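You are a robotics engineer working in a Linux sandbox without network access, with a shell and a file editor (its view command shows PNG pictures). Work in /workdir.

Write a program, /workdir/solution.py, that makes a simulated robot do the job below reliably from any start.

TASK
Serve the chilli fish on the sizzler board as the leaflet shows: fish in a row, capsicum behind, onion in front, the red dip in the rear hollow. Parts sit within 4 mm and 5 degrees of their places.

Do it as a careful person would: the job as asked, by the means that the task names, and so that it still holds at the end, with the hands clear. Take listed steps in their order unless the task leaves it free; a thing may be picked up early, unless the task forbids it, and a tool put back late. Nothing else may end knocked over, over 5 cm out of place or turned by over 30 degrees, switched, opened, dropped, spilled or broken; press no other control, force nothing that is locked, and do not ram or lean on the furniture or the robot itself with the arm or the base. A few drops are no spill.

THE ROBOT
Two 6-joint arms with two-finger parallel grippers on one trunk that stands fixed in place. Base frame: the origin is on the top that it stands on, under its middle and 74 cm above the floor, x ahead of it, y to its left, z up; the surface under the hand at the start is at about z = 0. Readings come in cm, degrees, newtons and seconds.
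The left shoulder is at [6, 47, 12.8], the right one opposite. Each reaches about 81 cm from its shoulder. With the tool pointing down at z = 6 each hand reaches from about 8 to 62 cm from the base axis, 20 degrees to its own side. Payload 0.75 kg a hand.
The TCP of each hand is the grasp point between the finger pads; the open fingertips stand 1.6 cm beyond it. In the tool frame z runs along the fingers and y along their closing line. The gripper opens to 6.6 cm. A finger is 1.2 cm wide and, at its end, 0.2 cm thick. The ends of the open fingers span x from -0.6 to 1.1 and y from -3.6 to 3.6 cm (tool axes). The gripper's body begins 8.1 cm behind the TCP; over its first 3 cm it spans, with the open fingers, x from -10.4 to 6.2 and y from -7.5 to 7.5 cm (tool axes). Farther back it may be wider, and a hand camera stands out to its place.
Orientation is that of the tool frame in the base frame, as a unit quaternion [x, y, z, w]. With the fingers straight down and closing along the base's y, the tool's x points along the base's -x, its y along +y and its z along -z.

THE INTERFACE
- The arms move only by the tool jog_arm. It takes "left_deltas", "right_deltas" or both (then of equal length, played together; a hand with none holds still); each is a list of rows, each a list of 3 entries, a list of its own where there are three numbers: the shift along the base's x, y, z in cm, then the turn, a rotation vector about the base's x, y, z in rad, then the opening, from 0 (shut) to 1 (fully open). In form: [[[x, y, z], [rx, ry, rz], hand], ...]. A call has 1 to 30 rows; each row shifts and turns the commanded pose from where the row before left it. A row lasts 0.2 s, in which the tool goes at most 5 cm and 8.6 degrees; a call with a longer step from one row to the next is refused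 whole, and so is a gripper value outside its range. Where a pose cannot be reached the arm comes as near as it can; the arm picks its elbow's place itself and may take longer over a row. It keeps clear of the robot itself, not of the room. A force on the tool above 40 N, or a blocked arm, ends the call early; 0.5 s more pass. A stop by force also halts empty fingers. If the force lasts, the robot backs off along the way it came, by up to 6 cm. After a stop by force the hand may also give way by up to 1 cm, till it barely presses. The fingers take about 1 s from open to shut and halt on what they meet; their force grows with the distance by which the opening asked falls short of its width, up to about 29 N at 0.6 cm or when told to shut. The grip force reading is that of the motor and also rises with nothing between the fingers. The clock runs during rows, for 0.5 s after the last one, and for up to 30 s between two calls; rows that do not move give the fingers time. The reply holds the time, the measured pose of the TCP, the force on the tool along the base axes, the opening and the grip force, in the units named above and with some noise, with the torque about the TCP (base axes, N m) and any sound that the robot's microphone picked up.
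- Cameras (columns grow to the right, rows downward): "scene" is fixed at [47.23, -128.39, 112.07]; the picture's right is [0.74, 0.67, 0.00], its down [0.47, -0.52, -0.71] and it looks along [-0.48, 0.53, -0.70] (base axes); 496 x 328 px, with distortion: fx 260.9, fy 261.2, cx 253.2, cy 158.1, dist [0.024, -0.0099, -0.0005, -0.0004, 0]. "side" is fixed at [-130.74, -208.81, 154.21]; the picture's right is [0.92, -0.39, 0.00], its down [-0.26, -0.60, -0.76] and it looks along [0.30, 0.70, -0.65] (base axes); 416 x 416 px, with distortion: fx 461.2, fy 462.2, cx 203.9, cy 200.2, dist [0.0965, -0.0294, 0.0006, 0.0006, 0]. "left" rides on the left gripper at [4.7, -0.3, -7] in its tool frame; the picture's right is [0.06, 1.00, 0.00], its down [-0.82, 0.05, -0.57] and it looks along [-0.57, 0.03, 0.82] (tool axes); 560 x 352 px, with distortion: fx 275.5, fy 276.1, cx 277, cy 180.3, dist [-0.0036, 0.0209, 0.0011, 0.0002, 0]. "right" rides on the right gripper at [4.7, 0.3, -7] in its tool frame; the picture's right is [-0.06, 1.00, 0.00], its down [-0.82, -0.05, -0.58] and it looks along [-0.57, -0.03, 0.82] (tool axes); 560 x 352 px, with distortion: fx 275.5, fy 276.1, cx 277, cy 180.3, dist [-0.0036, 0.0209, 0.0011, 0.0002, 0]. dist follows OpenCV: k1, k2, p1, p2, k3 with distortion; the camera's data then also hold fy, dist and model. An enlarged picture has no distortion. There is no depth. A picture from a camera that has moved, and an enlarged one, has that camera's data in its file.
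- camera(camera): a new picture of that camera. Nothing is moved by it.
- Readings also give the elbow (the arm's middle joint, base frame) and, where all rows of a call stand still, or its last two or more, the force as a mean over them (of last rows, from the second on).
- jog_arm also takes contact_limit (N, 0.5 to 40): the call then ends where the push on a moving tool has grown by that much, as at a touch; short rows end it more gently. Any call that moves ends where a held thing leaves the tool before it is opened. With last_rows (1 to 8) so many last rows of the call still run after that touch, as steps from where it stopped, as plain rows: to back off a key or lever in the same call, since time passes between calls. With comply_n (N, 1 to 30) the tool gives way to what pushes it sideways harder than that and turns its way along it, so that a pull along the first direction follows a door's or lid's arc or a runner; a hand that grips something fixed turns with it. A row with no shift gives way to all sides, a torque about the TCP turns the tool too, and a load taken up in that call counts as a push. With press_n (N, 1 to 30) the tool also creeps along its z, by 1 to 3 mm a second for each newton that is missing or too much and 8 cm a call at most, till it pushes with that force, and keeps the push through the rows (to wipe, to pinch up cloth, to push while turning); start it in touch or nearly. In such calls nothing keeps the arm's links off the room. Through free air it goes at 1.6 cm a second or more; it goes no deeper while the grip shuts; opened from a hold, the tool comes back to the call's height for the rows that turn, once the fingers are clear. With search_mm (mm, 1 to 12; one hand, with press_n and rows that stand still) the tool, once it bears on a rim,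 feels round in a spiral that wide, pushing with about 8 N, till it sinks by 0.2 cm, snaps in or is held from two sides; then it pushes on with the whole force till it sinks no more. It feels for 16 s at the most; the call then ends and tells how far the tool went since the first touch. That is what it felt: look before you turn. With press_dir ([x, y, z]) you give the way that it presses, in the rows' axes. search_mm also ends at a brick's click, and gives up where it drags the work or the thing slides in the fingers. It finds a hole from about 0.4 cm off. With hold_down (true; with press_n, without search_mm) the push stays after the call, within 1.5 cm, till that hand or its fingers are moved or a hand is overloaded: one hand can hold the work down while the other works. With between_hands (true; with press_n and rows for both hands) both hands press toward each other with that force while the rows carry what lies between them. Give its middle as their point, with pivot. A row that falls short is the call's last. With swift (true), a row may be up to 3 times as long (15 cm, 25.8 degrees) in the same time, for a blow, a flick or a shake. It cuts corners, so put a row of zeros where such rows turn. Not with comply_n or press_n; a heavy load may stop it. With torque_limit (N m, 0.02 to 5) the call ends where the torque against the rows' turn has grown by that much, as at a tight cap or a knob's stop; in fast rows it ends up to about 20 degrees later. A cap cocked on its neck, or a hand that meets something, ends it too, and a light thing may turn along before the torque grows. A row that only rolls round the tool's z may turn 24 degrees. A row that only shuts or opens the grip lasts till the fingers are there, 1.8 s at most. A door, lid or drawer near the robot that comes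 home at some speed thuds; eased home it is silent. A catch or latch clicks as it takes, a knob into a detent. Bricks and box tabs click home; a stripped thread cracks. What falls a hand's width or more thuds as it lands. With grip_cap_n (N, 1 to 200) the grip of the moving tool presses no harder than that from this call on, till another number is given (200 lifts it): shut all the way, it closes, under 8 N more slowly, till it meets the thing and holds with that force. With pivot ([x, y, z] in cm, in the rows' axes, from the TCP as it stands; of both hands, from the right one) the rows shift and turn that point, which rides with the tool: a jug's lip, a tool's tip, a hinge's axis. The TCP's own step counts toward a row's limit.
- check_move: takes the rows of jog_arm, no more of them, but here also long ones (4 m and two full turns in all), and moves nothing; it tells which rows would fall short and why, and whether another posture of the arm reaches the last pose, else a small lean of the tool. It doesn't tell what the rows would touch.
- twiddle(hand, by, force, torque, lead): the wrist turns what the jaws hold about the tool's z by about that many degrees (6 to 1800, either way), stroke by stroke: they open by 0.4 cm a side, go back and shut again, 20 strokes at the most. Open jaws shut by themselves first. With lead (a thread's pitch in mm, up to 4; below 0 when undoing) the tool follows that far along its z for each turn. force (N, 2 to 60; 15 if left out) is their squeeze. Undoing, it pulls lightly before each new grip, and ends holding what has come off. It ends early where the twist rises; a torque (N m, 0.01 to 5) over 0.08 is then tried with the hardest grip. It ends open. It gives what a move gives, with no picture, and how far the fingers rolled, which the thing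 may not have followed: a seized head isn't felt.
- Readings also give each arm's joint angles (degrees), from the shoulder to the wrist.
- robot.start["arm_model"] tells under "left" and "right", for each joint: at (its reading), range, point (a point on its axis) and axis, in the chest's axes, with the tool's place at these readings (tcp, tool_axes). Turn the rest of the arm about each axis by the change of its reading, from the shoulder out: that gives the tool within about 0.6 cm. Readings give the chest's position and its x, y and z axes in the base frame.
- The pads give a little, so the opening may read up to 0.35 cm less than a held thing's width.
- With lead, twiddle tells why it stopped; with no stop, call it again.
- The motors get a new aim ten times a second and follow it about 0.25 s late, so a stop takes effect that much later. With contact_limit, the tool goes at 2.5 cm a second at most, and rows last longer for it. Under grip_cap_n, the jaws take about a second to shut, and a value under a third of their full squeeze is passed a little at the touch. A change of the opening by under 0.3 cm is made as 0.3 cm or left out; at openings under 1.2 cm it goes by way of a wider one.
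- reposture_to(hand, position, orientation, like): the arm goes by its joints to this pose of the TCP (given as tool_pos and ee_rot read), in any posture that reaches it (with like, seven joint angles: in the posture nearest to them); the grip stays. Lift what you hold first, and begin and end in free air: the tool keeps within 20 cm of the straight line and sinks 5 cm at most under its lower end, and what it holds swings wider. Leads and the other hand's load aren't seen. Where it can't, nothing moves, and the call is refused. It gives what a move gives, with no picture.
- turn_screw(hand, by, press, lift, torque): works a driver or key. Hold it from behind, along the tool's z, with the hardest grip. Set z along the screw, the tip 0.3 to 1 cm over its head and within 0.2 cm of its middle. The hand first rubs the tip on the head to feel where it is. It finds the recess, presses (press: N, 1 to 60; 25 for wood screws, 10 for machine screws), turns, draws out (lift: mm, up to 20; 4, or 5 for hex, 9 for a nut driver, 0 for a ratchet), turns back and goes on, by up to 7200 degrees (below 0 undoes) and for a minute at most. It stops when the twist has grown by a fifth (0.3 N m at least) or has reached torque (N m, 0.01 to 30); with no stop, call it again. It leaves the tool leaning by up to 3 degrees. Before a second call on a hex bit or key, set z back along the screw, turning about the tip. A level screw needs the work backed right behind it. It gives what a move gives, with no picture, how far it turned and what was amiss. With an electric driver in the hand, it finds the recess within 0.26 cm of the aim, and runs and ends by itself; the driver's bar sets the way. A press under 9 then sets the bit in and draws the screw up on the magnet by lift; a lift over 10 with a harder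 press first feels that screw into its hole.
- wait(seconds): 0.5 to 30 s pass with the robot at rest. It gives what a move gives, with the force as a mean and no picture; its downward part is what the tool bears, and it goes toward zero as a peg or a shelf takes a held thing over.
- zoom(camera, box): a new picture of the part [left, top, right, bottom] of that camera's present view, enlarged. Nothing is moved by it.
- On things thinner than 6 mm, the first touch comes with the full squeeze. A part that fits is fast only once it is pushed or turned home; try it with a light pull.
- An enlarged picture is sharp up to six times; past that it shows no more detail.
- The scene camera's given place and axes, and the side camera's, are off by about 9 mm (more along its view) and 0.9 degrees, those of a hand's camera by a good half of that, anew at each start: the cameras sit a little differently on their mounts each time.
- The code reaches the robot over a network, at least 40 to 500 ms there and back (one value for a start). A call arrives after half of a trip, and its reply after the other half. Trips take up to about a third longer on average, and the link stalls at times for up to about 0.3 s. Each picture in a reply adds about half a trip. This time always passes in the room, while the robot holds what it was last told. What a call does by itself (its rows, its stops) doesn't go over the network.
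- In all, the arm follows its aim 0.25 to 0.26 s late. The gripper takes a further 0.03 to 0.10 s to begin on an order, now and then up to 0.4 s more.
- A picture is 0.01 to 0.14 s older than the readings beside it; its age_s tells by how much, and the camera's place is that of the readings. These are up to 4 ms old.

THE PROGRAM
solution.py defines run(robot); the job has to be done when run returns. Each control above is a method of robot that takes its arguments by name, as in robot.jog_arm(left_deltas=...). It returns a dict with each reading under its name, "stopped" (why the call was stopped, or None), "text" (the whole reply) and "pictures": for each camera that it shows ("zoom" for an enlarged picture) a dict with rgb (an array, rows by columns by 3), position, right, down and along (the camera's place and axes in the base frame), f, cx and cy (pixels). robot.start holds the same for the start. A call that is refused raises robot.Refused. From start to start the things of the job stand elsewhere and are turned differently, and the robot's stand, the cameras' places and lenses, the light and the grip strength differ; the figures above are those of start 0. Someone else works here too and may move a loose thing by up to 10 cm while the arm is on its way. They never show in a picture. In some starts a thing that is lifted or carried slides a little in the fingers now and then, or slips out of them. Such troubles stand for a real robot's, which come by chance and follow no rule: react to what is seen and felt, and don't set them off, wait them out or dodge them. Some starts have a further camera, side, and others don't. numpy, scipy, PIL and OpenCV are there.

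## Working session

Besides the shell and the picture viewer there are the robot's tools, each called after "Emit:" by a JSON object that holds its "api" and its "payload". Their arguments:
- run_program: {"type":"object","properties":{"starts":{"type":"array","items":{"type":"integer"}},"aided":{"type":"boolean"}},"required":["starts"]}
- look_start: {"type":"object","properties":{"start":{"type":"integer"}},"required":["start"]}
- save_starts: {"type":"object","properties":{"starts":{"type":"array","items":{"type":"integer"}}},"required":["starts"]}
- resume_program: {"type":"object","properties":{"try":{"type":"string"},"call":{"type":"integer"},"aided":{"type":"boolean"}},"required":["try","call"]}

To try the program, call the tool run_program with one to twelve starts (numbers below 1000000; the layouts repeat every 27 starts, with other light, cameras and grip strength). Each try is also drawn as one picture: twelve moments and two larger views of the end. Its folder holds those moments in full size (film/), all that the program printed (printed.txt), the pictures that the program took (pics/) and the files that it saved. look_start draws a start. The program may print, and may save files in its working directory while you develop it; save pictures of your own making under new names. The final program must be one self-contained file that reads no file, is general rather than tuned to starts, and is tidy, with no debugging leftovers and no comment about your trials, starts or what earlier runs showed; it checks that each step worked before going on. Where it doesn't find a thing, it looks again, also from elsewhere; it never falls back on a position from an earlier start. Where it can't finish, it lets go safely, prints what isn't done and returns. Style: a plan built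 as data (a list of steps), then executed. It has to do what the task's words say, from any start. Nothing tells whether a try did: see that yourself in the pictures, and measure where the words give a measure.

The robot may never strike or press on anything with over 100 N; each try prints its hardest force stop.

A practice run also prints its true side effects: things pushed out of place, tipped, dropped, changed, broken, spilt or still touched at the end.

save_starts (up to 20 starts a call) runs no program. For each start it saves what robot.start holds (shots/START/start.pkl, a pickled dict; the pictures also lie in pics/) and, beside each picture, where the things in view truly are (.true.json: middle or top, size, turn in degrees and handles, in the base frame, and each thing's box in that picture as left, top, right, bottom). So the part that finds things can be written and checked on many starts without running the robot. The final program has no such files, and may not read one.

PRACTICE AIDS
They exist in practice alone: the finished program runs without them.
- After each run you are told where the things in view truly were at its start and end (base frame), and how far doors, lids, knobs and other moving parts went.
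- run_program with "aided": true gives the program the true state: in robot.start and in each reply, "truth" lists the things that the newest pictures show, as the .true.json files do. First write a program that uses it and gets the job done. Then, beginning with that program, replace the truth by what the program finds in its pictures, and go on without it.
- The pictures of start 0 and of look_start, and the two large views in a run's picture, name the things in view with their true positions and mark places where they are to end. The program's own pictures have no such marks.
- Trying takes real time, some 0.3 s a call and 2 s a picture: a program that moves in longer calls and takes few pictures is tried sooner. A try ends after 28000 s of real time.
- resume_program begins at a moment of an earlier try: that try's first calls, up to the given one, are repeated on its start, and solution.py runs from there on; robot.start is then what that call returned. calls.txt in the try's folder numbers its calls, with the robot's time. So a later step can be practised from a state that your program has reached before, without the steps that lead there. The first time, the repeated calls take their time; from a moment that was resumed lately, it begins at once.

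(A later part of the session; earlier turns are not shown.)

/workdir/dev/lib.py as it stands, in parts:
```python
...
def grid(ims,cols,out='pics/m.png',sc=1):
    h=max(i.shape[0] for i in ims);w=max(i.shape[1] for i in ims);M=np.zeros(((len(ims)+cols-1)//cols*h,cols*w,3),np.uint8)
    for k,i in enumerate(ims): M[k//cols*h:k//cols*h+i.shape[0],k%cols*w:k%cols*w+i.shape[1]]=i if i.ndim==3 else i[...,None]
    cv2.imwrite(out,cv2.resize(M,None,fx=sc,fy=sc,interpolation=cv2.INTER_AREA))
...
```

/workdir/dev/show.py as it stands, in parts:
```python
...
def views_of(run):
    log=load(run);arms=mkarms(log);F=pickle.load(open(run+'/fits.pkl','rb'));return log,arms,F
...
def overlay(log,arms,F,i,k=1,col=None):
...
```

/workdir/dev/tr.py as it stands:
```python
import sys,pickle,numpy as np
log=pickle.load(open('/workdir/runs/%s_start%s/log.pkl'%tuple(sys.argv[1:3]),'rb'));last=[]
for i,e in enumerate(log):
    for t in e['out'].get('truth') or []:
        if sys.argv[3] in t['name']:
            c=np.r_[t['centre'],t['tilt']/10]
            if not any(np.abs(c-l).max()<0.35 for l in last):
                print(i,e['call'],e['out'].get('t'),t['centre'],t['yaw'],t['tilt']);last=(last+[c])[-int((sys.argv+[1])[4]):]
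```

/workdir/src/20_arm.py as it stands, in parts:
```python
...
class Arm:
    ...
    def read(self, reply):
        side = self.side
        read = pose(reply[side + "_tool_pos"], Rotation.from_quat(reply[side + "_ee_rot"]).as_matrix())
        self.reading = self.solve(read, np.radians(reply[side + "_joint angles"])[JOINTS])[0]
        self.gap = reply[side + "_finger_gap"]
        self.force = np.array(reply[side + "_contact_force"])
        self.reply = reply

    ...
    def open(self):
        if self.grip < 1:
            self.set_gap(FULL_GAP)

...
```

Emit:
{"api": "run_program", "payload": {"starts": [90,63,36,117,144], "aided": true}}

```text
start 90: the program ran to its end; ended at 177 s after 90 calls; force stops 0; side effects: none; picture: runs/025_start90/film.png
truly, at the start (base frame, cm): wooden sizzler board middle [35.2, 3.7, 1.0], turned -85.0 degrees; black sizzler dish middle [38.6, 45.0, 1.4], turned -11.0 degrees; glazed chilli fish piece middle [38.8, -37.2, 1.6], turned 37.0 degrees; glazed chilli fish piece middle [27.2, -29.7, 1.6], turned 15.0 degrees; glazed chilli fish piece middle [27.8, -21.0, 1.6], turned 15.0 degrees; glazed chilli fish piece middle [34.3, -23.5, 1.6], turned 10.0 degrees; glazed chilli fish piece middle [34.5, -30.0, 1.6], turned -5.0 degrees; capsicum chunk middle [42.3, -21.2, 1.3], turned 125.0 degrees; capsicum chunk middle [30.8, -36.4, 1.3], turned -91.0 degrees; red onion chunk middle [42.4, -29.9, 1.3], turned 134.0 degrees; red onion chunk middle [47.5, -29.5, 1.3], turned -100.0 degrees; glass of chilli dip middle [46.1, 31.8, 2.1], turned -101.0 degrees; glass of soy dip middle [37.2, 33.5, 2.1], turned -101.0 degrees; black handled serving spoon middle [47.7, -43.7, 0.7], turned 179.0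 degrees; white food tray middle [37.5, -30.5, 0.7], turned -90.0 degrees; sizzler leaflet middle [62.2, 4.0, 13.3], turned -90.0 degrees
truly, at the end (base frame, cm): wooden sizzler board middle [35.2, 3.7, 1.0], turned -85.0 degrees; black sizzler dish middle [38.6, 45.0, 1.4], turned -11.0 degrees; glazed chilli fish piece middle [38.8, -36.8, 1.6], turned 37.0 degrees; glazed chilli fish piece middle [27.1, -29.5, 1.6], turned 16.0 degrees; glazed chilli fish piece middle [27.6, -20.8, 1.6], turned 16.0 degrees; glazed chilli fish piece middle [34.1, -23.2, 1.6], turned 11.0 degrees; glazed chilli fish piece middle [34.4, -29.7, 1.6], turned -4.0 degrees; capsicum chunk middle [42.1, -20.8, 1.3], turned 126.0 degrees; capsicum chunk middle [30.8, -36.1, 1.3], turned -90.0 degrees; red onion chunk middle [42.3, -29.5, 1.3], turned 135.0 degrees; red onion chunk middle [47.4, -29.0, 1.3], turned -99.0 degrees; glass of chilli dip middle [46.1, 31.8, 2.1], turned -101.0 degrees; glass of soy dip middle [37.2, 33.5, 2.1], turned -101.0 degrees; lime half middle [28.1, 35.3, 1.5], turned -101.0 degrees; black handled serving spoon middle [27.2, 7.8, 2.1], turned -85.0 degrees; grey serving tray middle [37.9, 41.5, 0.7], turned -101.0 degrees

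start 63: the program ran to its end; ended at 144 s after 86 calls; force stops 0; side effects: none; picture: runs/025_start63/film.png
truly, at the start (base frame, cm): wooden sizzler board middle [35.2, 3.7, 1.0], turned -84.0 degrees; black sizzler dish middle [38.6, 45.0, 1.4], turned -11.0 degrees; glazed chilli fish piece middle [38.8, -37.2, 1.6], turned 37.0 degrees; glazed chilli fish piece middle [27.2, -29.7, 1.6], turned 15.0 degrees; glazed chilli fish piece middle [27.8, -21.0, 1.6], turned 15.0 degrees; glazed chilli fish piece middle [34.3, -23.5, 1.6], turned 10.0 degrees; glazed chilli fish piece middle [34.5, -30.0, 1.6], turned -5.0 degrees; capsicum chunk middle [42.3, -21.2, 1.3], turned 125.0 degrees; capsicum chunk middle [30.8, -36.4, 1.3], turned -91.0 degrees; red onion chunk middle [42.4, -29.9, 1.3], turned 134.0 degrees; red onion chunk middle [47.5, -29.5, 1.3], turned -100.0 degrees; glass of chilli dip middle [46.0, 31.8, 2.1], turned -101.0 degrees; glass of soy dip middle [37.2, 33.6, 2.1], turned -101.0 degrees; lime half middle [28.1, 35.3, 1.5], turned -101.0 degrees; black handled serving spoon middle [47.7, -43.6, 0.7], turned 179.0 degrees; sizzler leaflet middle [62.2, 4.0, 13.3], turned -90.0 degrees
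truly, at the end (base frame, cm): wooden sizzler board middle [35.2, 3.7, 1.0], turned -84.0 degrees; black sizzler dish middle [38.6, 45.0, 1.4], turned -11.0 degrees; glazed chilli fish piece middle [38.8, -37.0, 1.6], turned 37.0 degrees; glazed chilli fish piece middle [27.2, -29.6, 1.6], turned 15.0 degrees; glazed chilli fish piece middle [27.7, -20.9, 1.6], turned 15.0 degrees; glazed chilli fish piece middle [34.2, -23.3, 1.6], turned 11.0 degrees; glazed chilli fish piece middle [34.5, -29.8, 1.6], turned -5.0 degrees; capsicum chunk middle [30.8, -36.2, 1.3], turned -90.0 degrees; glass of chilli dip middle [46.0, 31.8, 2.1], turned -101.0 degrees; glass of soy dip middle [37.2, 33.6, 2.1], turned -101.0 degrees; lime half middle [28.1, 35.3, 1.5], turned -101.0 degrees; black handled serving spoon middle [27.0, 7.7, 2.1], turned -84.0 degrees; grey serving tray middle [37.9, 41.5, 0.7], turned -101.0 degrees; white food tray middle [37.5, -30.3, 0.7], turned -89.0 degrees; yellow napkin middle [36.1, -56.0, 0.6], its own corners [[28.7, -55.8, 0.1], [18.4, -65.4, 0.2], [37.1, -49.7, 0.2], [55.5, -49.3, 0.9]], 54% lying open

start 36: the program ran to its end; ended at 227 s after 122 calls; force stops 0; side effects: none; picture: runs/025_start36/film.png
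truly, at the start (base frame, cm): wooden sizzler board middle [35.2, 3.7, 1.0], turned -84.0 degrees; black sizzler dish middle [38.6, 45.0, 1.4], turned -11.0 degrees; glazed chilli fish piece middle [38.8, -37.2, 1.6], turned 37.0 degrees; glazed chilli fish piece middle [27.2, -29.7, 1.6], turned 15.0 degrees; glazed chilli fish piece middle [27.8, -21.0, 1.6], turned 15.0 degrees; glazed chilli fish piece middle [34.3, -23.5, 1.6], turned 10.0 degrees; glazed chilli fish piece middle [34.5, -30.0, 1.6], turned -5.0 degrees; capsicum chunk middle [42.3, -21.2, 1.3], turned 125.0 degrees; capsicum chunk middle [30.8, -36.4, 1.3], turned -91.0 degrees; red onion chunk middle [42.4, -29.9, 1.3], turned 134.0 degrees; red onion chunk middle [47.5, -29.5, 1.3], turned -100.0 degrees; glass of chilli dip middle [46.0, 31.8, 2.1], turned -101.0 degrees; glass of soy dip middle [37.2, 33.6, 2.1], turned -101.0 degrees; lime half middle [28.1, 35.3, 1.5], turned -101.0 degrees; black handled serving spoon middle [47.7, -43.6, 0.7], turned 179.0 degrees; white food tray middle [37.5, -30.5, 0.7], turned -90.0 degrees
truly, at the end (base frame, cm): wooden sizzler board middle [35.2, 3.7, 1.0], turned -84.0 degrees; black sizzler dish middle [38.6, 45.0, 1.4], turned -11.0 degrees; glazed chilli fish piece middle [38.9, -36.9, 1.6], turned 37.0 degrees; glazed chilli fish piece middle [27.2, -29.5, 1.6], turned 16.0 degrees; glazed chilli fish piece middle [27.7, -20.8, 1.6], turned 16.0 degrees; glazed chilli fish piece middle [34.2, -23.2, 1.6], turned 11.0 degrees; glazed chilli fish piece middle [34.5, -29.7, 1.6], turned -4.0 degrees; capsicum chunk middle [42.2, -20.8, 1.3], turned 126.0 degrees; capsicum chunk middle [30.9, -36.2, 1.3], turned -90.0 degrees; lime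 half middle [28.1, 35.3, 1.5], turned -101.0 degrees; black handled serving spoon middle [27.2, 7.7, 2.1], turned -84.0 degrees; grey serving tray middle [37.9, 41.5, 0.7], turned -101.0 degrees; white food tray middle [37.5, -30.2, 0.7], turned -89.0 degrees; yellow napkin middle [36.1, -56.0, 0.6], its own corners [[28.7, -55.8, 0.1], [18.4, -65.4, 0.2], [37.1, -49.7, 0.2], [55.5, -49.3, 0.9]], 54% lying open

start 117: the program ran to its end; ended at 327 s after 156 calls; force stops 0; side effects: none; picture: runs/025_start117/film.png
truly, at the start (base frame, cm): wooden sizzler board middle [35.2, 3.7, 1.0], turned -84.0 degrees; black sizzler dish middle [38.6, 45.0, 1.4], turned -11.0 degrees; glazed chilli fish piece middle [38.8, -37.2, 1.6], turned 37.0 degrees; glazed chilli fish piece middle [27.2, -29.7, 1.6], turned 15.0 degrees; glazed chilli fish piece middle [27.8, -21.0, 1.6], turned 15.0 degrees; glazed chilli fish piece middle [34.3, -23.5, 1.6], turned 10.0 degrees; glazed chilli fish piece middle [34.5, -30.0, 1.6], turned -5.0 degrees; capsicum chunk middle [42.3, -21.2, 1.3], turned 125.0 degrees; capsicum chunk middle [30.8, -36.4, 1.3], turned -91.0 degrees; red onion chunk middle [42.4, -29.9, 1.3], turned 134.0 degrees; red onion chunk middle [47.5, -29.5, 1.3], turned -100.0 degrees; glass of chilli dip middle [46.0, 31.8, 2.1], turned -101.0 degrees; glass of soy dip middle [37.2, 33.6, 2.1], turned -101.0 degrees; black handled serving spoon middle [47.7, -43.6, 0.7], turned 179.0 degrees; sizzler leaflet middle [62.2, 4.0, 13.3], turned -90.0 degrees; white food tray middle [37.5, -30.5, 0.7], turned -90.0 degrees
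truly, at the end (base frame, cm): wooden sizzler board middle [35.2, 3.7, 1.0], turned -84.0 degrees; black sizzler dish middle [38.6, 45.0, 1.4], turned -11.0 degrees; glazed chilli fish piece middle [38.9, -37.0, 1.6], turned 37.0 degrees; glazed chilli fish piece middle [27.2, -29.5, 1.6], turned 15.0 degrees; glazed chilli fish piece middle [27.8, -20.8, 1.6], turned 15.0 degrees; glazed chilli fish piece middle [34.3, -23.3, 1.6], turned 10.0 degrees; glazed chilli fish piece middle [34.5, -29.8, 1.6], turned -5.0 degrees; capsicum chunk middle [42.3, -21.0, 1.3], turned 125.0 degrees; capsicum chunk middle [30.9, -36.2, 1.3], turned -91.0 degrees; red onion chunk middle [42.4, -29.7, 1.3], turned 134.0 degrees; red onion chunk middle [47.5, -29.3, 1.3], turned -100.0 degrees; glass of chilli dip middle [46.0, 31.8, 2.1], turned -101.0 degrees; glass of soy dip middle [37.2, 33.6, 2.1], turned -101.0 degrees; lime half middle [28.1, 35.3, 1.5], turned -101.0 degrees; black handled serving spoon middle [27.2, 7.9, 2.1], turned -85.0 degrees; grey serving tray middle [37.9, 41.5, 0.7], turned -101.0 degrees

start 144: the program ran to its end; ended at 753 s after 371 calls; force stops 0; side effects: none; picture: runs/025_start144/film.png
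truly, at the start (base frame, cm): wooden sizzler board middle [35.2, 3.7, 1.0], turned -84.0 degrees; black sizzler dish middle [38.6, 45.0, 1.4], turned -11.0 degrees; glazed chilli fish piece middle [38.8, -37.2, 1.6], turned 37.0 degrees; glazed chilli fish piece middle [27.2, -29.7, 1.6], turned 15.0 degrees; glazed chilli fish piece middle [27.8, -21.0, 1.6], turned 15.0 degrees; glazed chilli fish piece middle [34.3, -23.5, 1.6], turned 10.0 degrees; glazed chilli fish piece middle [34.5, -30.0, 1.6], turned -5.0 degrees; capsicum chunk middle [42.3, -21.2, 1.3], turned 125.0 degrees; capsicum chunk middle [30.8, -36.4, 1.3], turned -91.0 degrees; red onion chunk middle [42.4, -29.9, 1.3], turned 134.0 degrees; red onion chunk middle [47.5, -29.5, 1.3], turned -100.0 degrees; glass of chilli dip middle [46.0, 31.8, 2.1], turned -101.0 degrees; glass of soy dip middle [37.2, 33.6, 2.1], turned -101.0 degrees; lime half middle [28.1, 35.3, 1.5], turned -101.0 degrees; black handled serving spoon middle [47.7, -43.6, 0.7], turned 179.0 degrees; sizzler leaflet middle [62.2, 4.0, 13.3], turned -90.0 degrees
truly, at the end (base frame, cm): wooden sizzler board middle [35.2, 3.7, 1.0], turned -84.0 degrees; black sizzler dish middle [38.6, 45.0, 1.4], turned -11.0 degrees; glazed chilli fish piece middle [38.0, -36.5, 1.6], turned 36.0 degrees; glazed chilli fish piece middle [26.5, -29.0, 1.6], turned 15.0 degrees; glazed chilli fish piece middle [27.1, -20.3, 1.6], turned 15.0 degrees; glazed chilli fish piece middle [33.6, -22.8, 1.6], turned 10.0 degrees; glazed chilli fish piece middle [33.8, -29.3, 1.6], turned -5.0 degrees; capsicum chunk middle [41.6, -20.6, 1.3], turned 125.0 degrees; capsicum chunk middle [30.1, -35.8, 1.3], turned -91.0 degrees; red onion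 chunk middle [41.7, -29.3, 1.3], turned 134.0 degrees; red onion chunk middle [46.8, -28.9, 1.3], turned -100.0 degrees; glass of chilli dip middle [46.0, 31.8, 2.1], turned -101.0 degrees; glass of soy dip middle [37.2, 33.6, 2.1], turned -101.0 degrees; lime half middle [28.1, 35.3, 1.5], turned -101.0 degrees; black handled serving spoon middle [44.1, -34.3, 2.9], turned -169.0 degrees; grey serving tray middle [37.9, 41.5, 0.7], turned -101.0 degrees
Not done: spoon on the board at (-4.8, -7.8): the spoon is not where it was
```

```bash
cd /workdir; for s in 90 63 36 117 144; do echo == $s; grep -E "LEG|home| at |shut|feel|TROUBLE|CHECK|SURVEY" runs/025_start$s/notes.txt | sed 's/Room(opening=//; s/  */ /g' | cut -c1-175 | head -34; done
```

```text
== 90
SURVEY, missing []
CHECK spoon 0 55.29 -95.8 t=111 far
LEG right [2.3 0. 0.9] 1.40 tip 0.50 lean -10 cost 18.7 [ 47.59 -43.64] -> [27.17 7.74 1.4 ] -85 tilt 0
 home spoon 0.86 29 0.08 [ 47.53 -43.84 -0.04] 178.7 TRUE-est [0.23 0.04 0.03] yaw 0.2 tilt 0 pic 60
 home spoon 0.96 31 0.08 [ 47.64 -43.66 -0.09] 178.8 TRUE-est [ 0.11 -0.14 0.08] yaw 0.1 tilt 0 pic 64
 home spoon 0.96 27 0.09 [ 47.63 -43.68 -0.06] 178.7 TRUE-est [ 0.13 -0.12 0.05] yaw 0.2 tilt 0 pic 67
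 at 0.2, keep=-0.3, cost=13.0) [ 0.09 -0.05 0.03 -0. -0. -0.01] [-0.1 -3.7 8.1]
 shut 1.34 1.40 13.20
 feel 0.96 21 0.12 [ 0.01 0.09 -0.02 0.11 -0.68 0.33] tilt 0.2 gap 1.32 TRUE-est [ 0.09 -0.09 -0.07] yaw 0.3 tilt 0 pic 71
 feel 0.94 21 0.12 [-0.12 -0.04 0.03 -0.26 -0.17 0.02] tilt 0.3 gap 1.32 TRUE-est [ 0.14 -0.2 0.12] yaw 0.2 tilt 1 pic 74
 feel 0.94 21 0.12 [-0.11 -0.06 0.05 -0.57 -0.41 0.12] tilt 0.5 gap 1.32 TRUE-est [ 0.05 -0.13 0.11] yaw -0.2 tilt 1 pic 76
 feel 0.94 21 0.12 [-0.11 -0.02 0.01 0.18 -0.21 -0.13] tilt 0.4 gap 1.32 TRUE-est [ 0.02 -0.22 0.13] yaw 0.3 tilt 1 pic 78
CHECK spoon 1 0.15 -0.0 t=170 (0.0 0.2 0.0|0|0)
CHECK spoon 0 0.15 -0.0 t=172 (0.0 0.2 0.0|0|0)
== 63
SURVEY, missing []
CHECK spoon 0 55.09 -96.2 t=86 far
LEG right [2.3 0. 1. ] 1.40 tip 0.85 lean -10 cost 18.7 [ 47.49 -43.45] -> [27.17 7.75 1.4 ] -85 tilt 0
 home spoon 0.86 27 0.07 [ 47.57 -43.84 -0.04] 179.0 TRUE-est [-0.55 -0.03 0.03] yaw -1.0 tilt 0 pic 56
 home spoon 0.97 23 0.07 [ 47.58 -43.4 -0.07] 179.3 TRUE-est [-0.56 -0.47 0.06] yaw -1.3 tilt 0 pic 60
 home spoon 0.97 23 0.08 [ 47.55 -43.39 -0.05] 179.4 TRUE-est [-0.53 -0.47 0.04] yaw -1.4 tilt 0 pic 62
 at 0.2, keep=-0.2, cost=11.0) [-0.04 0.04 -0.01 -0. 0. 0.01] [-1.5 -2.8 6.8]
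 shut 1.32 1.40 15.30
 feel 0.88 19 0.10 [ 0.09 -0.04 -0.02 0.01 -1.17 -0.28] tilt 0.9 gap 1.32 TRUE-est [-0.56 -0.49 0.01] yaw -0.7 tilt 0 pic 67
 feel 0.91 19 0.10 [-0. -0.01 0.1 -0.33 -0.63 -0.42] tilt 0.9 gap 1.32 TRUE-est [ 0.23 -0.02 0.02] yaw 0.1 tilt 0 pic 69
 feel 0.91 19 0.10 [ 0. -0.01 0.1 -0.36 -0.47 -0.54] tilt 0.8 gap 1.32 TRUE-est [ 0.14 0.02 -0. ] yaw 0.1 tilt 0 pic 71
 feel 0.92 19 0.10 [ 0. -0.03 0.11 -0.32 -0.37 -0.68] tilt 0.8 gap 1.32 TRUE-est [0.17 0.01 0.05] yaw -0.1 tilt 0 pic 74
CHECK spoon 1 0.10 0.7 t=138 (-0.0 0.1 0.0|0|0)
CHECK spoon 0 0.10 0.7 t=140 (-0.0 0.1 0.0|0|0)
== 36
SURVEY, missing []
CHECK spoon 0 55.43 -95.7 t=102 far
LEG right [2.3 0. 0.9] 1.40 tip 0.50 lean -10 cost 14.7 [ 47.52 -43.69] -> [27.16 7.86 1.4 ] -85 tilt 0
 home spoon 0.72 29 0.08 [ 47.56 -43.79 -0.03] 179.2 TRUE-est [-0.68 -0.01 0.02] yaw -1.4 tilt 0 pic 58
 home spoon 0.97 33 0.09 [ 47.61 -43.73 -0.09] 178.9 TRUE-est [-0.73 -0.08 0.08] yaw -1.1 tilt 0 pic 62
 home spoon 0.94 29 0.09 [ 47.6 -43.72 -0.05] 178.9 TRUE-est [-0.72 -0.19 0.04] yaw -1.0 tilt 0 pic 65
 at 0.2, keep=-0.1, cost=9.0) [-0.08 0.07 0.13 0. -0. -0.01] [-5.3 -3.4 7.1]
 shut 1.32 1.40 14.10
 feel 0.99 22 0.12 [-0.01 0.15 0.03 -0.22 -0.08 0.28] tilt 0.5 gap 1.32 TRUE-est [-0.66 -0.2 0.04] yaw -1.8 tilt 0 pic 69
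 feel 0.97 21 0.11 [-0.18 -0.22 -0.05 -1.18 -0.61 0.22] tilt 1.2 gap 1.32 TRUE-est [0.27 0.17 0.01] yaw -1.6 tilt 2 pic 72
 feel 0.97 21 0.11 [-0.17 -0.22 -0.04 -1.2 -0.49 0.2 ] tilt 1.2 gap 1.32 TRUE-est [ 0.11 0.12 -0.02] yaw -1.0 tilt 1 pic 74
 feel 0.93 21 0.11 [-0.18 -0.2 -0.07 -1. -0.63 0.32] tilt 1.2 gap 1.32 TRUE-est [0.12 0.13 0. ] yaw -1.2 tilt 1 pic 77
CHECK spoon 1 0.27 -0.9 t=172 (-0.2 0.4 0.0|-1|0)
LEG left [2.3 0. 0.9] 1.40 tip 0.40 lean 0 cost 5.0 [27.38 8.02] -> [27.16 7.86 1.4 ] -85 tilt 0
 home spoon 0.88 49 0.04 [27.46 8.32 1.43] -85.7 TRUE-est [ 0.07 -0.22 -0.04] yaw -0.4 tilt 0 pic 93
 home spoon 0.73 49 0.05 [27.45 8.22 1.47] -85.6 TRUE-est [ 0.08 -0.12 -0.08] yaw -0.5 tilt 0 pic 97
 home spoon 0.88 49 0.04 [27.48 7.97 1.45] -85.7 TRUE-est [ 0.05 0.13 -0.06] yaw -0.4 tilt 0 pic 100
 at 0.7, keep=0.35, cost=0.0) [-0.01 -0.07 -0.03 -0. 0. 0. ] [ 1.1 -0.7 0.6]
 shut 1.32 1.40 15.70
 feel 0.75 36 0.06 [ 0.05 0.07 0.06 0.98 -0.14 -0.34] tilt 1.1 gap 1.32 TRUE-est [ 0.18 -0.02 -0.16] yaw 0.5 tilt 0 pic 104
 feel 0.78 36 0.05 [ 0.03 0.17 0.04 0.37 0.24 -0.06] tilt 0.5 gap 1.32 TRUE-est [ 0.19 -0.09 -0.05] yaw -0.2 tilt 0 pic 107
 feel 0.76 37 0.06 [ 0.05 0.05 0.05 1.05 -0.1 -0.24] tilt 1.5 gap 1.32 TRUE-est [ 0.14 0.04 -0.12] yaw 0.2 tilt 0 pic 109
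 feel 0.82 37 0.06 [0.03 0.06 0.09 0.91 0.14 0.09] tilt 1.0 gap 1.32 TRUE-est [ 0.2 -0.05 -0.16] yaw -0.2 tilt 1 pic 112
CHECK spoon 2 0.20 0.2 t=220 (-0.0 0.3 0.0|0|0)
CHECK spoon 0 0.20 0.2 t=222 (-0.0 0.3 0.0|0|0)
== 117
SURVEY, missing []
CHECK spoon 0 55.18 -95.9 t=110 far
LEG right [2.3 0. 1. ] 1.40 tip 0.85 lean -10 cost 18.7 [ 47.52 -43.54] -> [27.25 7.78 1.4 ] -84 tilt 0
 home spoon 0.53 33 0.10 [ 47.3 -43.72 -0.01] 179.5 TRUE-est [-0.17 -0.11 0. ] yaw -1.4 tilt 0 pic 56
 home spoon 0.70 35 0.10 [ 47.6 -43.66 -0.09] 178.4 TRUE-est [-0.47 -0.18 0.08] yaw -0.4 tilt 0 pic 59
 home spoon 0.96 37 0.10 [ 47.66 -43.64 -0.12] 178.4 TRUE-est [-0.54 -0.29 0.11] yaw -0.3 tilt 0 pic 62
 at 0.2, keep=-0.2, cost=11.0) [-0.06 -0.08 -0.82 -0. 0.01 -0.01] [-8.4 -0.4 20.5]
TROUBLE spoon the fingers do not get down beside the spoon
SURVEY, missing []
CHECK spoon 0 55.12 -95.8 t=194 far
LEG right [3.8 0. 1. ] 1.40 tip 0.85 lean -10 cost 19.5 [ 47.57 -43.44] -> [27.07 7.72 1.4 ] -84 tilt 0
 home spoon 0.73 44 0.10 [ 47.4 -43.75 0.11] 178.9 TRUE-est [-0.26 -0.16 -0.12] yaw -0.7 tilt 0 pic 96
 home spoon 0.68 44 0.13 [ 47.83 -43.68 -0.12] 178.6 TRUE-est [-0.69 -0.23 0.11] yaw -0.3 tilt 0 pic 100
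 home spoon 1.01 40 0.12 [ 47.75 -43.55 -0.12] 178.6 TRUE-est [-0.61 -0.36 0.11] yaw -0.4 tilt 0 pic 102
 at 0.2, keep=-0.2, cost=11.0) [-0.04 0.14 -0.11 -0. 0. -0. ] [-0.9 -1.9 6.6]
 shut 1.33 1.40 13.40
 feel 0.96 34 0.15 [-0.03 -0.13 -0.02 -0.11 -0.05 0.66] tilt 0.5 gap 1.33 TRUE-est [-0.39 -0.52 0.02] yaw -1.8 tilt 0 pic 106
 feel 0.94 34 0.15 [ 0.1 -0.02 0.03 -0.62 0.19 0.44] tilt 0.9 gap 1.33 TRUE-est [ 0.13 -0.16 0.06] yaw -0.9 tilt 0 pic 108
 feel 0.96 34 0.15 [ 0.1 -0.01 0.02 -0.3 0.12 0.54] tilt 0.2 gap 1.33 TRUE-est [ 0.21 -0.17 0.15] yaw -1.2 tilt 1 pic 110
 feel 0.92 33 0.15 [ 0.07 -0.04 0.06 -1.02 -0.32 0.62] tilt 1.3 gap 1.33 TRUE-est [ 0.24 -0.17 0.23] yaw -1.9 tilt 0 pic 113
CHECK spoon 1 0.29 -1.1 t=266 (0.2 0.2 0.0|-2|0)
LEG left [2.3 0. 0.9] 1.40 tip 0.40 lean 0 cost 5.0 [27.19 7.45] -> [27.07 7.72 1.4 ] -84 tilt 0
 home spoon 0.82 49 0.04 [27.25 7.78 1.4 ] -85.5 TRUE-est [ 0.08 -0.22 -0.01] yaw -1.3 tilt 0 pic 128
 home spoon 0.92 49 0.04 [27.28 7.39 1.37] -85.8 TRUE-est [0.05 0.18 0.02] yaw -1.0 tilt 0 pic 132
 home spoon 0.91 49 0.05 [27.24 7.45 1.38] -85.7 TRUE-est [0.09 0.11 0.01] yaw -1.0 tilt 0 pic 134
 at 0.7, keep=0.35, cost=0.0) [-0.06 0.03 -0.12 -0. -0. -0. ] [ 1.2 -1.3 1.3]
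 shut 1.33 1.40 13.90
 feel 0.74 37 0.07 [ 0.04 0.02 -0.08 -0.23 -0.08 1.62] tilt 0.3 gap 1.33 TRUE-est [0.38 0.11 0.12] yaw -1.2 tilt 0 pic 138
 feel 0.81 36 0.07 [0.11 0.09 0.02 0.17 0.2 0.71] tilt 0.3 gap 1.33 TRUE-est [ 0.21 -0.01 -0.02] yaw -0.4 tilt 0 pic 141
 feel 0.82 37 0.07 [0.12 0.06 0.02 0.33 0.57 0.63] tilt 0.7 gap 1.33 TRUE-est [0.22 0.03 0.02] yaw -0.8 tilt 0 pic 143
 feel 0.83 37 0.07 [ 0.14 -0.03 0.02 0.25 0.13 0.36] tilt 0.4 gap 1.33 TRUE-est [ 0.16 0.17 -0.01] yaw -0.9 tilt 0 pic 146
CHECK spoon 2 0.21 -0.2 t=319 (-0.2 0.3 0.0|-1|0)
CHECK spoon 0 0.22 -0.2 t=321 (-0.2 0.3 0.0|-1|0)
== 144
SURVEY, missing []
CHECK spoon 0 55.12 -95.3 t=102 far
LEG right [2.3 0. 1. ] 1.40 tip 0.85 lean -10 cost 18.7 [ 47.6 -43.43] -> [27.17 7.77 1.4 ] -85 tilt 0
 home spoon 0.74 29 0.08 [ 47.56 -43.79 -0.04] 179.4 TRUE-est [-0.57 -0.07 0.03] yaw -1.4 tilt 0 pic 56
 home spoon 0.95 31 0.08 [ 47.73 -43.48 -0.11] 179.0 TRUE-est [-0.74 -0.38 0.1 ] yaw -1.0 tilt 0 pic 59
 home spoon 0.95 31 0.09 [ 47.73 -43.51 -0.11] 178.8 TRUE-est [-0.74 -0.45 0.1 ] yaw -0.9 tilt 0 pic 62
 at 0.2, keep=-0.2, cost=11.0) [-0.11 -0.01 -0.84 0. 0.02 0. ] [-8.9 0.5 21.4]
TROUBLE spoon the fingers do not get down beside the spoon
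SURVEY, missing []
CHECK spoon 0 55.34 -96.5 t=182 far
LEG right [3.8 0. 1. ] 1.40 tip 0.85 lean -10 cost 19.5 [ 47.57 -43.63] -> [27.01 7.75 1.4 ] -84 tilt 0
 home spoon 0.68 35 0.10 [ 47.48 -43.63 0.1 ] 179.6 TRUE-est [-0.44 -0.26 -0.11] yaw -1.4 tilt 0 pic 96
 home spoon 0.58 37 0.12 [ 47.69 -43.81 -0.04] 177.5 TRUE-est [-0.65 -0.08 0.03] yaw 0.7 tilt 0 pic 100
 home spoon 0.56 38 0.13 [ 47.56 -43.71 -0.05] 177.8 TRUE-est [-0.53 -0.19 0.04] yaw 0.4 tilt 0 pic 103
 at 0.2, keep=-0.2, cost=11.0) [-0.17 -0. -0.58 -0. 0.01 -0. ] [-3.6 -0.1 19.5]
TROUBLE spoon the fingers do not get down beside the spoon
SURVEY, missing []
CHECK spoon 0 55.35 -96.3 t=261 far
LEG right [-0.7 0. 0.7] 0.75 tip 0.55 lean -10 cost 20.3 [ 47.6 -43.63] -> [27. 7.74 1.4 ] -84 tilt 0
 home spoon 0.46 15 0.10 [ 47.59 -43.65 0.04] -177.8 TRUE-est [-0.56 -0.25 -0.05] yaw -4.0 tilt 0 pic 137
TROUBLE spoon there is no room for the fingers at the spoon
SURVEY, missing []
CHECK spoon 0 55.37 -96.3 t=325 far
LEG right [2.3 0. 1. ] 1.40 tip 0.85 lean -10 cost 21.0 [ 47.61 -43.65] -> [27. 7.74 1.4 ] -84 tilt 0
 home spoon 0.86 29 0.08 [ 47.53 -43.72 0.08] 179.2 TRUE-est [-0.53 -0.19 -0.09] yaw -1.1 tilt 0 pic 169
 home spoon 0.71 29 0.09 [ 47.48 -43.63 0.17] 178.8 TRUE-est [-0.47 -0.29 -0.18] yaw -0.7 tilt 0 pic 173
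 home spoon 0.70 30 0.09 [ 47.47 -43.64 0.11] 178.2 TRUE-est [-0.46 -0.27 -0.12] yaw -0.1 tilt 0 pic 175
 at 0.2, keep=-0.2, cost=11.0) [-0.19 0.05 -0.27 0. 0.01 -0. ] [-2.2 -3.4 21.4]
 shut 1.48 1.40 12.80
TROUBLE spoon the spoon has left the fingers
SURVEY, missing []
CHECK spoon 0 54.69 -96.9 t=421 far
LEG right [3.8 0. 1. ] 1.40 tip 0.85 lean -10 cost 20.2 [ 46.95 -43.16] -> [27. 7.76 1.4 ] -84 tilt 0
 home spoon 0.75 36 0.10 [ 46.85 -43.23 0.08] 178.8 TRUE-est [-0.43 -0.25 -0.09] yaw -1.6 tilt 0 pic 217
```

```bash
cd /workdir; grep -E "LEG|home| at |shut|feel|TROUBLE|CHECK|SURVEY|set" runs/025_start144/notes.txt | sed 's/Room(opening=//; s/  */ /g' | cut -c1-150 | tail -n +35 | head -24; python3 dev/tr.py 025 144 spoon; cat > dev/y9.py <<'E'
import glob,re,sys,collections,numpy as np
S=collections.defaultdict(list)
for pre in sys.argv[1:]:
  for f in sorted(glob.glob('runs/%s_*/notes.txt'%pre)):
    L=open(f).read().split('\n');what=None
    for i,l in enumerate(L):
        if l.startswith('   home'): what=l.split()[1]
        if l.startswith('  at Room'):
            a=[np.array(x.split(),float) for x in re.findall(r'\[([^\]]*)\]',l)];S[what].append((a[0][2],a[1][2]))
            if a[1][2]>9 and what!='dish': print(f[5:18],i+1,what,a[0][:3],a[1],L[i+1][:40])
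for k,v in sorted(S.items()):
    v=np.array(v);print(k,len(v),np.round(np.percentile(v[:,0],[0,2,50,98,100]),2),np.round(np.percentile(v[:,1],[0,50,90,98,100]),1))
E
python3 dev/y9.py 022 023 024 025
```

```text
 home spoon 0.63 37 0.11 [ 47.02 -43.38 -0.01] 176.2 TRUE-est [-0.6 -0.11 0. ] yaw 0.9 tilt 0 pic 220
 home spoon 0.66 35 0.11 [ 46.94 -43.35 -0.03] 175.9 TRUE-est [-0.53 -0.14 0.02] yaw 0.3 tilt 0 pic 223
 at 0.2, keep=-0.2, cost=11.0) [-0.28 -0.03 -0.58 0. 0.02 -0. ] [-3.5 0.3 24.1]
TROUBLE spoon the fingers do not get down beside the spoon
SURVEY, missing []
CHECK spoon 0 54.79 -96.9 t=501 far
LEG right [2.3 0. 1. ] 1.40 tip 0.85 lean -10 cost 21.1 [ 47.05 -43.25] -> [27. 7.74 1.4 ] -84 tilt 0
 home spoon 0.79 28 0.08 [ 47.01 -43.33 0.07] 178.6 TRUE-est [-0.46 -0.26 -0.08] yaw -2.4 tilt 0 pic 257
 home spoon 0.72 29 0.09 [ 46.87 -43.23 0.18] 178.0 TRUE-est [-0.32 -0.36 -0.19] yaw -1.8 tilt 0 pic 260
 home spoon 0.70 28 0.09 [ 46.93 -43.29 0.13] 177.6 TRUE-est [-0.38 -0.3 -0.14] yaw -1.4 tilt 0 pic 262
 at 0.2, keep=-0.2, cost=11.0) [-0.18 -0.01 -0.26 0. 0.01 -0.01] [ 0.6 -1.6 17.6]
 shut 1.32 1.40 14.00
 feel 0.87 20 0.10 [-0.43 0.08 0.04 -0.29 10.39 1.42] tilt 10.3 gap 1.30 TRUE-est [-0.21 -0.34 -0.56] yaw -1.9 tilt 20 pic 270
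TROUBLE spoon the right arm was stopped (stopped in row 7 (right hand): the held thing left the tool; the commanded pose is now the measured one)
SURVEY, missing []
TROUBLE spoon the spoon is not where it was
SURVEY, missing []
TROUBLE spoon the spoon is not where it was
0 start 0.0 [47.7, -43.6, 0.7] 179.0 0
181 jog_arm 358.5 [47.1, -43.3, 0.7] 178.0 0
267 jog_arm 528.8 [47.3, -43.3, 0.8] 178.0 10
268 jog_arm 531.1 [46.1, -43.3, 2.9] 177.0 19
269 jog_arm 532.8 [46.9, -43.1, 4.2] 179.0 20
271 jog_arm 535.9 [44.1, -34.3, 2.9] -169.0 9
023_start63/n 883 spoon [-0.24 -0.08 -0.81] [-5.4  0.  24.4] TROUBLE spoon the fingers do not get dow
024_start90/n 550 spoon [-0.35 -0.08 -1.  ] [-7.4 -0.2 28.3] TROUBLE spoon the fingers do not get dow
024_start90/n 571 spoon [-0.24 -0.07 -0.52] [-2.9  1.  20. ] TROUBLE spoon the fingers do not get dow
024_start90/n 592 spoon [-0.21  0.05 -0.32] [-0.4 -0.7 22.3] TROUBLE spoon the fingers do not get dow
024_start90/n 613 spoon [-0.19 -0.01 -0.32] [-1.9 -0.3 18.3] TROUBLE spoon the fingers do not get dow
024_start90/n 634 spoon [-0.12 -0.05 -0.31] [-2.5  0.6 20.4] TROUBLE spoon the fingers do not get dow
024_start90/n 657 spoon [-0.23 -0.   -0.31] [ 6.2 -0.5 19.9] TROUBLE spoon the fingers do not get dow
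025_start117/ 45 spoon [-0.06 -0.08 -0.82] [-8.4 -0.4 20.5] TROUBLE spoon the fingers do not get dow
025_start144/ 46 spoon [-0.11 -0.01 -0.84] [-8.9  0.5 21.4] TROUBLE spoon the fingers do not get dow
025_start144/ 68 spoon [-0.17 -0.   -0.58] [-3.6 -0.1 19.5] TROUBLE spoon the fingers do not get dow
025_start144/ 109 spoon [-0.19  0.05 -0.27] [-2.2 -3.4 21.4]   shut 1.48 1.40 12.80
025_start144/ 130 spoon [-0.28 -0.03 -0.58] [-3.5  0.3 24.1] TROUBLE spoon the fingers do not get dow
025_start144/ 152 spoon [-0.18 -0.01 -0.26] [ 0.6 -1.6 17.6]   shut 1.32 1.40 14.00
capsicum 120 [-0.13 -0.12  0.02  0.24  0.3 ] [-0.9  1.   1.9  4.7  7.2]
chilli 39 [-0.14 -0.1   0.02  0.2   0.27] [-0.9  1.1  2.1  3.3  5.8]
dish 60 [-0.13 -0.12  0.01  0.17  0.17] [-0.7  1.2  2.   4.8  9.1]
fish 283 [-0.21 -0.13  0.03  0.21  0.28] [-2.1  1.2  1.9  2.2  3. ]
lime 29 [-0.11 -0.1   0.02  0.11  0.12] [-0.2  1.4  1.9  2.1  2.1]
onion 113 [-0.13 -0.11  0.05  0.22  0.27] [-1.6  0.9  1.7  2.4  2.6]
soy 32 [-0.15 -0.13  0.04  0.12  0.13] [-1.5  0.8  1.7  2.2  2.3]
spoon 58 [-1.   -0.84 -0.01  0.14  0.17] [-2.3  1.7 20.8 24.4 28.3]
```

```bash
cd /workdir; cat dev/show.py; cat dev/lib.py
```

```text
from lib import *
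def views_of(run):
    log=load(run);arms=mkarms(log);F=pickle.load(open(run+'/fits.pkl','rb'));return log,arms,F
def view_at(log,arms,f):
    e=log[f['i']];a=arms[e['kw']['camera']];a.mount=f['mount'];v=mkview(e,arms);v.frame=f['frame'];v.tool=f['tool']
    for h in f['others']: pass
    return v
def shape_of(f):
    sh=KINDS[f['kind']].shape
    if f.get('trace'): t=Trace.__new__(Trace);t.points,t.normals=f['trace'];t.colour=sh.colour;return t
    return sh
def overlay(log,arms,F,i,k=1,col=None):
    fs=[f for f in F if f['i']==i];v=view_at(log,arms,fs[0])
    im=img(v) if col is None else cv2.cvtColor(np.uint8(np.clip(v.colour(col),0,1)*255),cv2.COLOR_GRAY2BGR)
    im=cv2.resize(im,None,fx=k,fy=k,interpolation=cv2.INTER_CUBIC)
    for f in fs:
        v.frame=f['frame'];sh=shape_of(f);fr=f['found'][0];P,N=sh.outline(v,fr)
        mask=np.zeros(v.hidden.shape,np.uint8)
        for h in f['others']: cv2.fillConvexPoly(mask,np.int32(np.clip(h,-20000,20000)),1)
        m=match_outline(sh,sh.colour_at(f["guess"]),fr,v,4,np.maximum(v.hidden,cv2.dilate(mask,np.ones((5,5),np.uint8))))
        dots(im,v.project(place(fr,P)),(255,80,0),k);dots(im,m.pixels,(0,255,0),k)
    cv2.putText(im,str(i),(5,18),0,.6,(255,255,255),2);return im
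if __name__=='__main__':
    run=sorted(glob.glob('runs/*'+sys.argv[1]))[-1];log,arms,F=views_of(run)
    I=[int(x) for x in sys.argv[2:]];grid([overlay(log,arms,F,i) for i in I],2 if len(I)>1 else 1)
import glob,pickle,json,sys,time
for f in sorted(glob.glob('/workdir/src/[1-8]*.py')): exec(compile(open(f).read(),f,'exec'))
np.set_printoptions(precision=2,suppress=True,linewidth=170)
from an import load
class Fake:
    def __init__(s,start): s.start=start
def rgb(p): return dict(p,rgb=cv2.imread(p['file'])[...,::-1].copy())
def mkview(e,arms,h=None):
    h=h or e['kw']['camera'];a=arms[h];a.read(e.get('state',e['out']));P=e['out']['pictures'];v=View(rgb(P.get('zoom') or P[h]),a);v.file=(P.get('zoom') or P[h])['file'];v.tag=e['tag'];return v
def mkarms(log):
    r=Fake(log[0]['out']);return {h:Arm(r,h) for h in('left','right')}
def img(v,gamma=.8): return (255*(np.clip(v.pixels[...,::-1],0,255)/255)**gamma).astype(np.uint8).copy()
def grid(ims,cols,out='pics/m.png',sc=1):
    h=max(i.shape[0] for i in ims);w=max(i.shape[1] for i in ims);M=np.zeros(((len(ims)+cols-1)//cols*h,cols*w,3),np.uint8)
    for k,i in enumerate(ims): M[k//cols*h:k//cols*h+i.shape[0],k%cols*w:k%cols*w+i.shape[1]]=i if i.ndim==3 else i[...,None]
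    cv2.imwrite(out,cv2.resize(M,None,fx=sc,fy=sc,interpolation=cv2.INTER_AREA))
def dots(im,uv,c=(0,255,0),k=1):
    for p in uv:
        if abs(p).max()<5000: cv2.circle(im,(int(round((p[0]+.5)*k-.5)),int(round((p[1]+.5)*k-.5))),1 if k>1 else 0,c,-1)
def recal(run):
    """arms calibrated offline + all views (cached calibration)"""
    import os
    log=load(run);arms=mkarms(log)
    E=[e for e in log[1:] if e['call'] in('camera','zoom') and e['kw']['camera'] in arms]
    V=[mkview(e,arms) for e in E]
    f=run+'/cal.pkl'
    if not os.path.exists(f):
        C=[v for v in V if v.tag in('survey','calib',None)]
        for a in arms.values(): calibrate_mount(a,[v for v in C if v.arm is a][:6])
        for v in C: v.update()
        b,sc=Overhead(C,'wood',2).find(36.6,22,range(-120,-59,3),1)[0]
        b,sh=calibrate_joints(C,b)
        pickle.dump(({h:(a.mount,a.bias) for h,a in arms.items()},b),open(f,'wb'))
    c,b=pickle.load(open(f,'rb'))
    for h,a in arms.items(): a.mount,a.bias=c[h]
    for v,e in zip(V,E): v.update();v.e=e
    return log,arms,V,b
def topview(v,frame,hx,hy,z,s=30,gamma=.7):
    x,y=np.meshgrid(np.arange(-hx,hx,1/s),-np.arange(-hy,hy,1/s))
    P=place(frame,np.stack([x,y,0*x+z],-1));uv=v.project(P).astype(np.float32)
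    return cv2.remap(img(v,gamma),uv[...,0],uv[...,1],cv2.INTER_CUBIC)
def tpose(t,foot=False): return flat(*t['centre'][:2],t['foot_top_z'][0] if foot else t['centre'][2],t['yaw'])
def plot(x,Y,w=1300,h=230,lim=None):
    Y=np.array(Y,float).reshape(len(x),-1);im=np.full((h,w,3),255,np.uint8);lo,hi=lim or (Y.min()-1e-3,Y.max()+1e-3);x=np.array(x,float)
    X=40+(x-x.min())/(np.ptp(x)+1e-9)*(w-50);f=lambda y:h-15-(y-lo)/(hi-lo)*(h-25)
    st=10**np.floor(np.log10((hi-lo)/2.5));st*=1 if (hi-lo)/st<12 else 2
    for t in np.arange(np.ceil(lo/st),hi/st)*st: cv2.line(im,(40,int(f(t))),(w,int(f(t))),(220,220,220));cv2.putText(im,'%g'%round(t,3),(0,int(f(t))+4),0,.35,(0,0,0))
    for t in np.linspace(x.min(),x.max(),12): cv2.putText(im,'%.4g'%t,(int(30+(t-x.min())/(np.ptp(x)+1e-9)*(w-50)),h-2),0,.35,(0,0,0))
    for y,c in zip(Y.T,[(0,0,255),(0,150,0),(255,0,0),(0,150,200),(200,0,200),(0,0,0)]):
        for a,b in zip(X,f(y)): cv2.circle(im,(int(a),int(np.clip(b,-5,h+5))),2,c,-1)
    return im
```

```bash
cd /workdir; cat > dev/z10.py <<'E'
from show import *
I=[]
for x in sys.argv[1:]:
    r,n,ids=x.split(':');log,arms,F=views_of(glob.glob('runs/%s_start%s'%(r,n))[0])
    for i in map(int,ids.split(',')):
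        im=overlay(log,arms,F,i,3)[0:600,660:1020].copy();im=(255*(im/255.)**.6).astype(np.uint8);cv2.putText(im,'%s %d'%(n,i),(5,18),0,.6,(255,255,0),2);I.append(im)
grid(I,4)
E
python3 dev/z10.py 025:144:62,103,175,137 025:117:62,102 024:90:718,759
```

```text
(no output)
```

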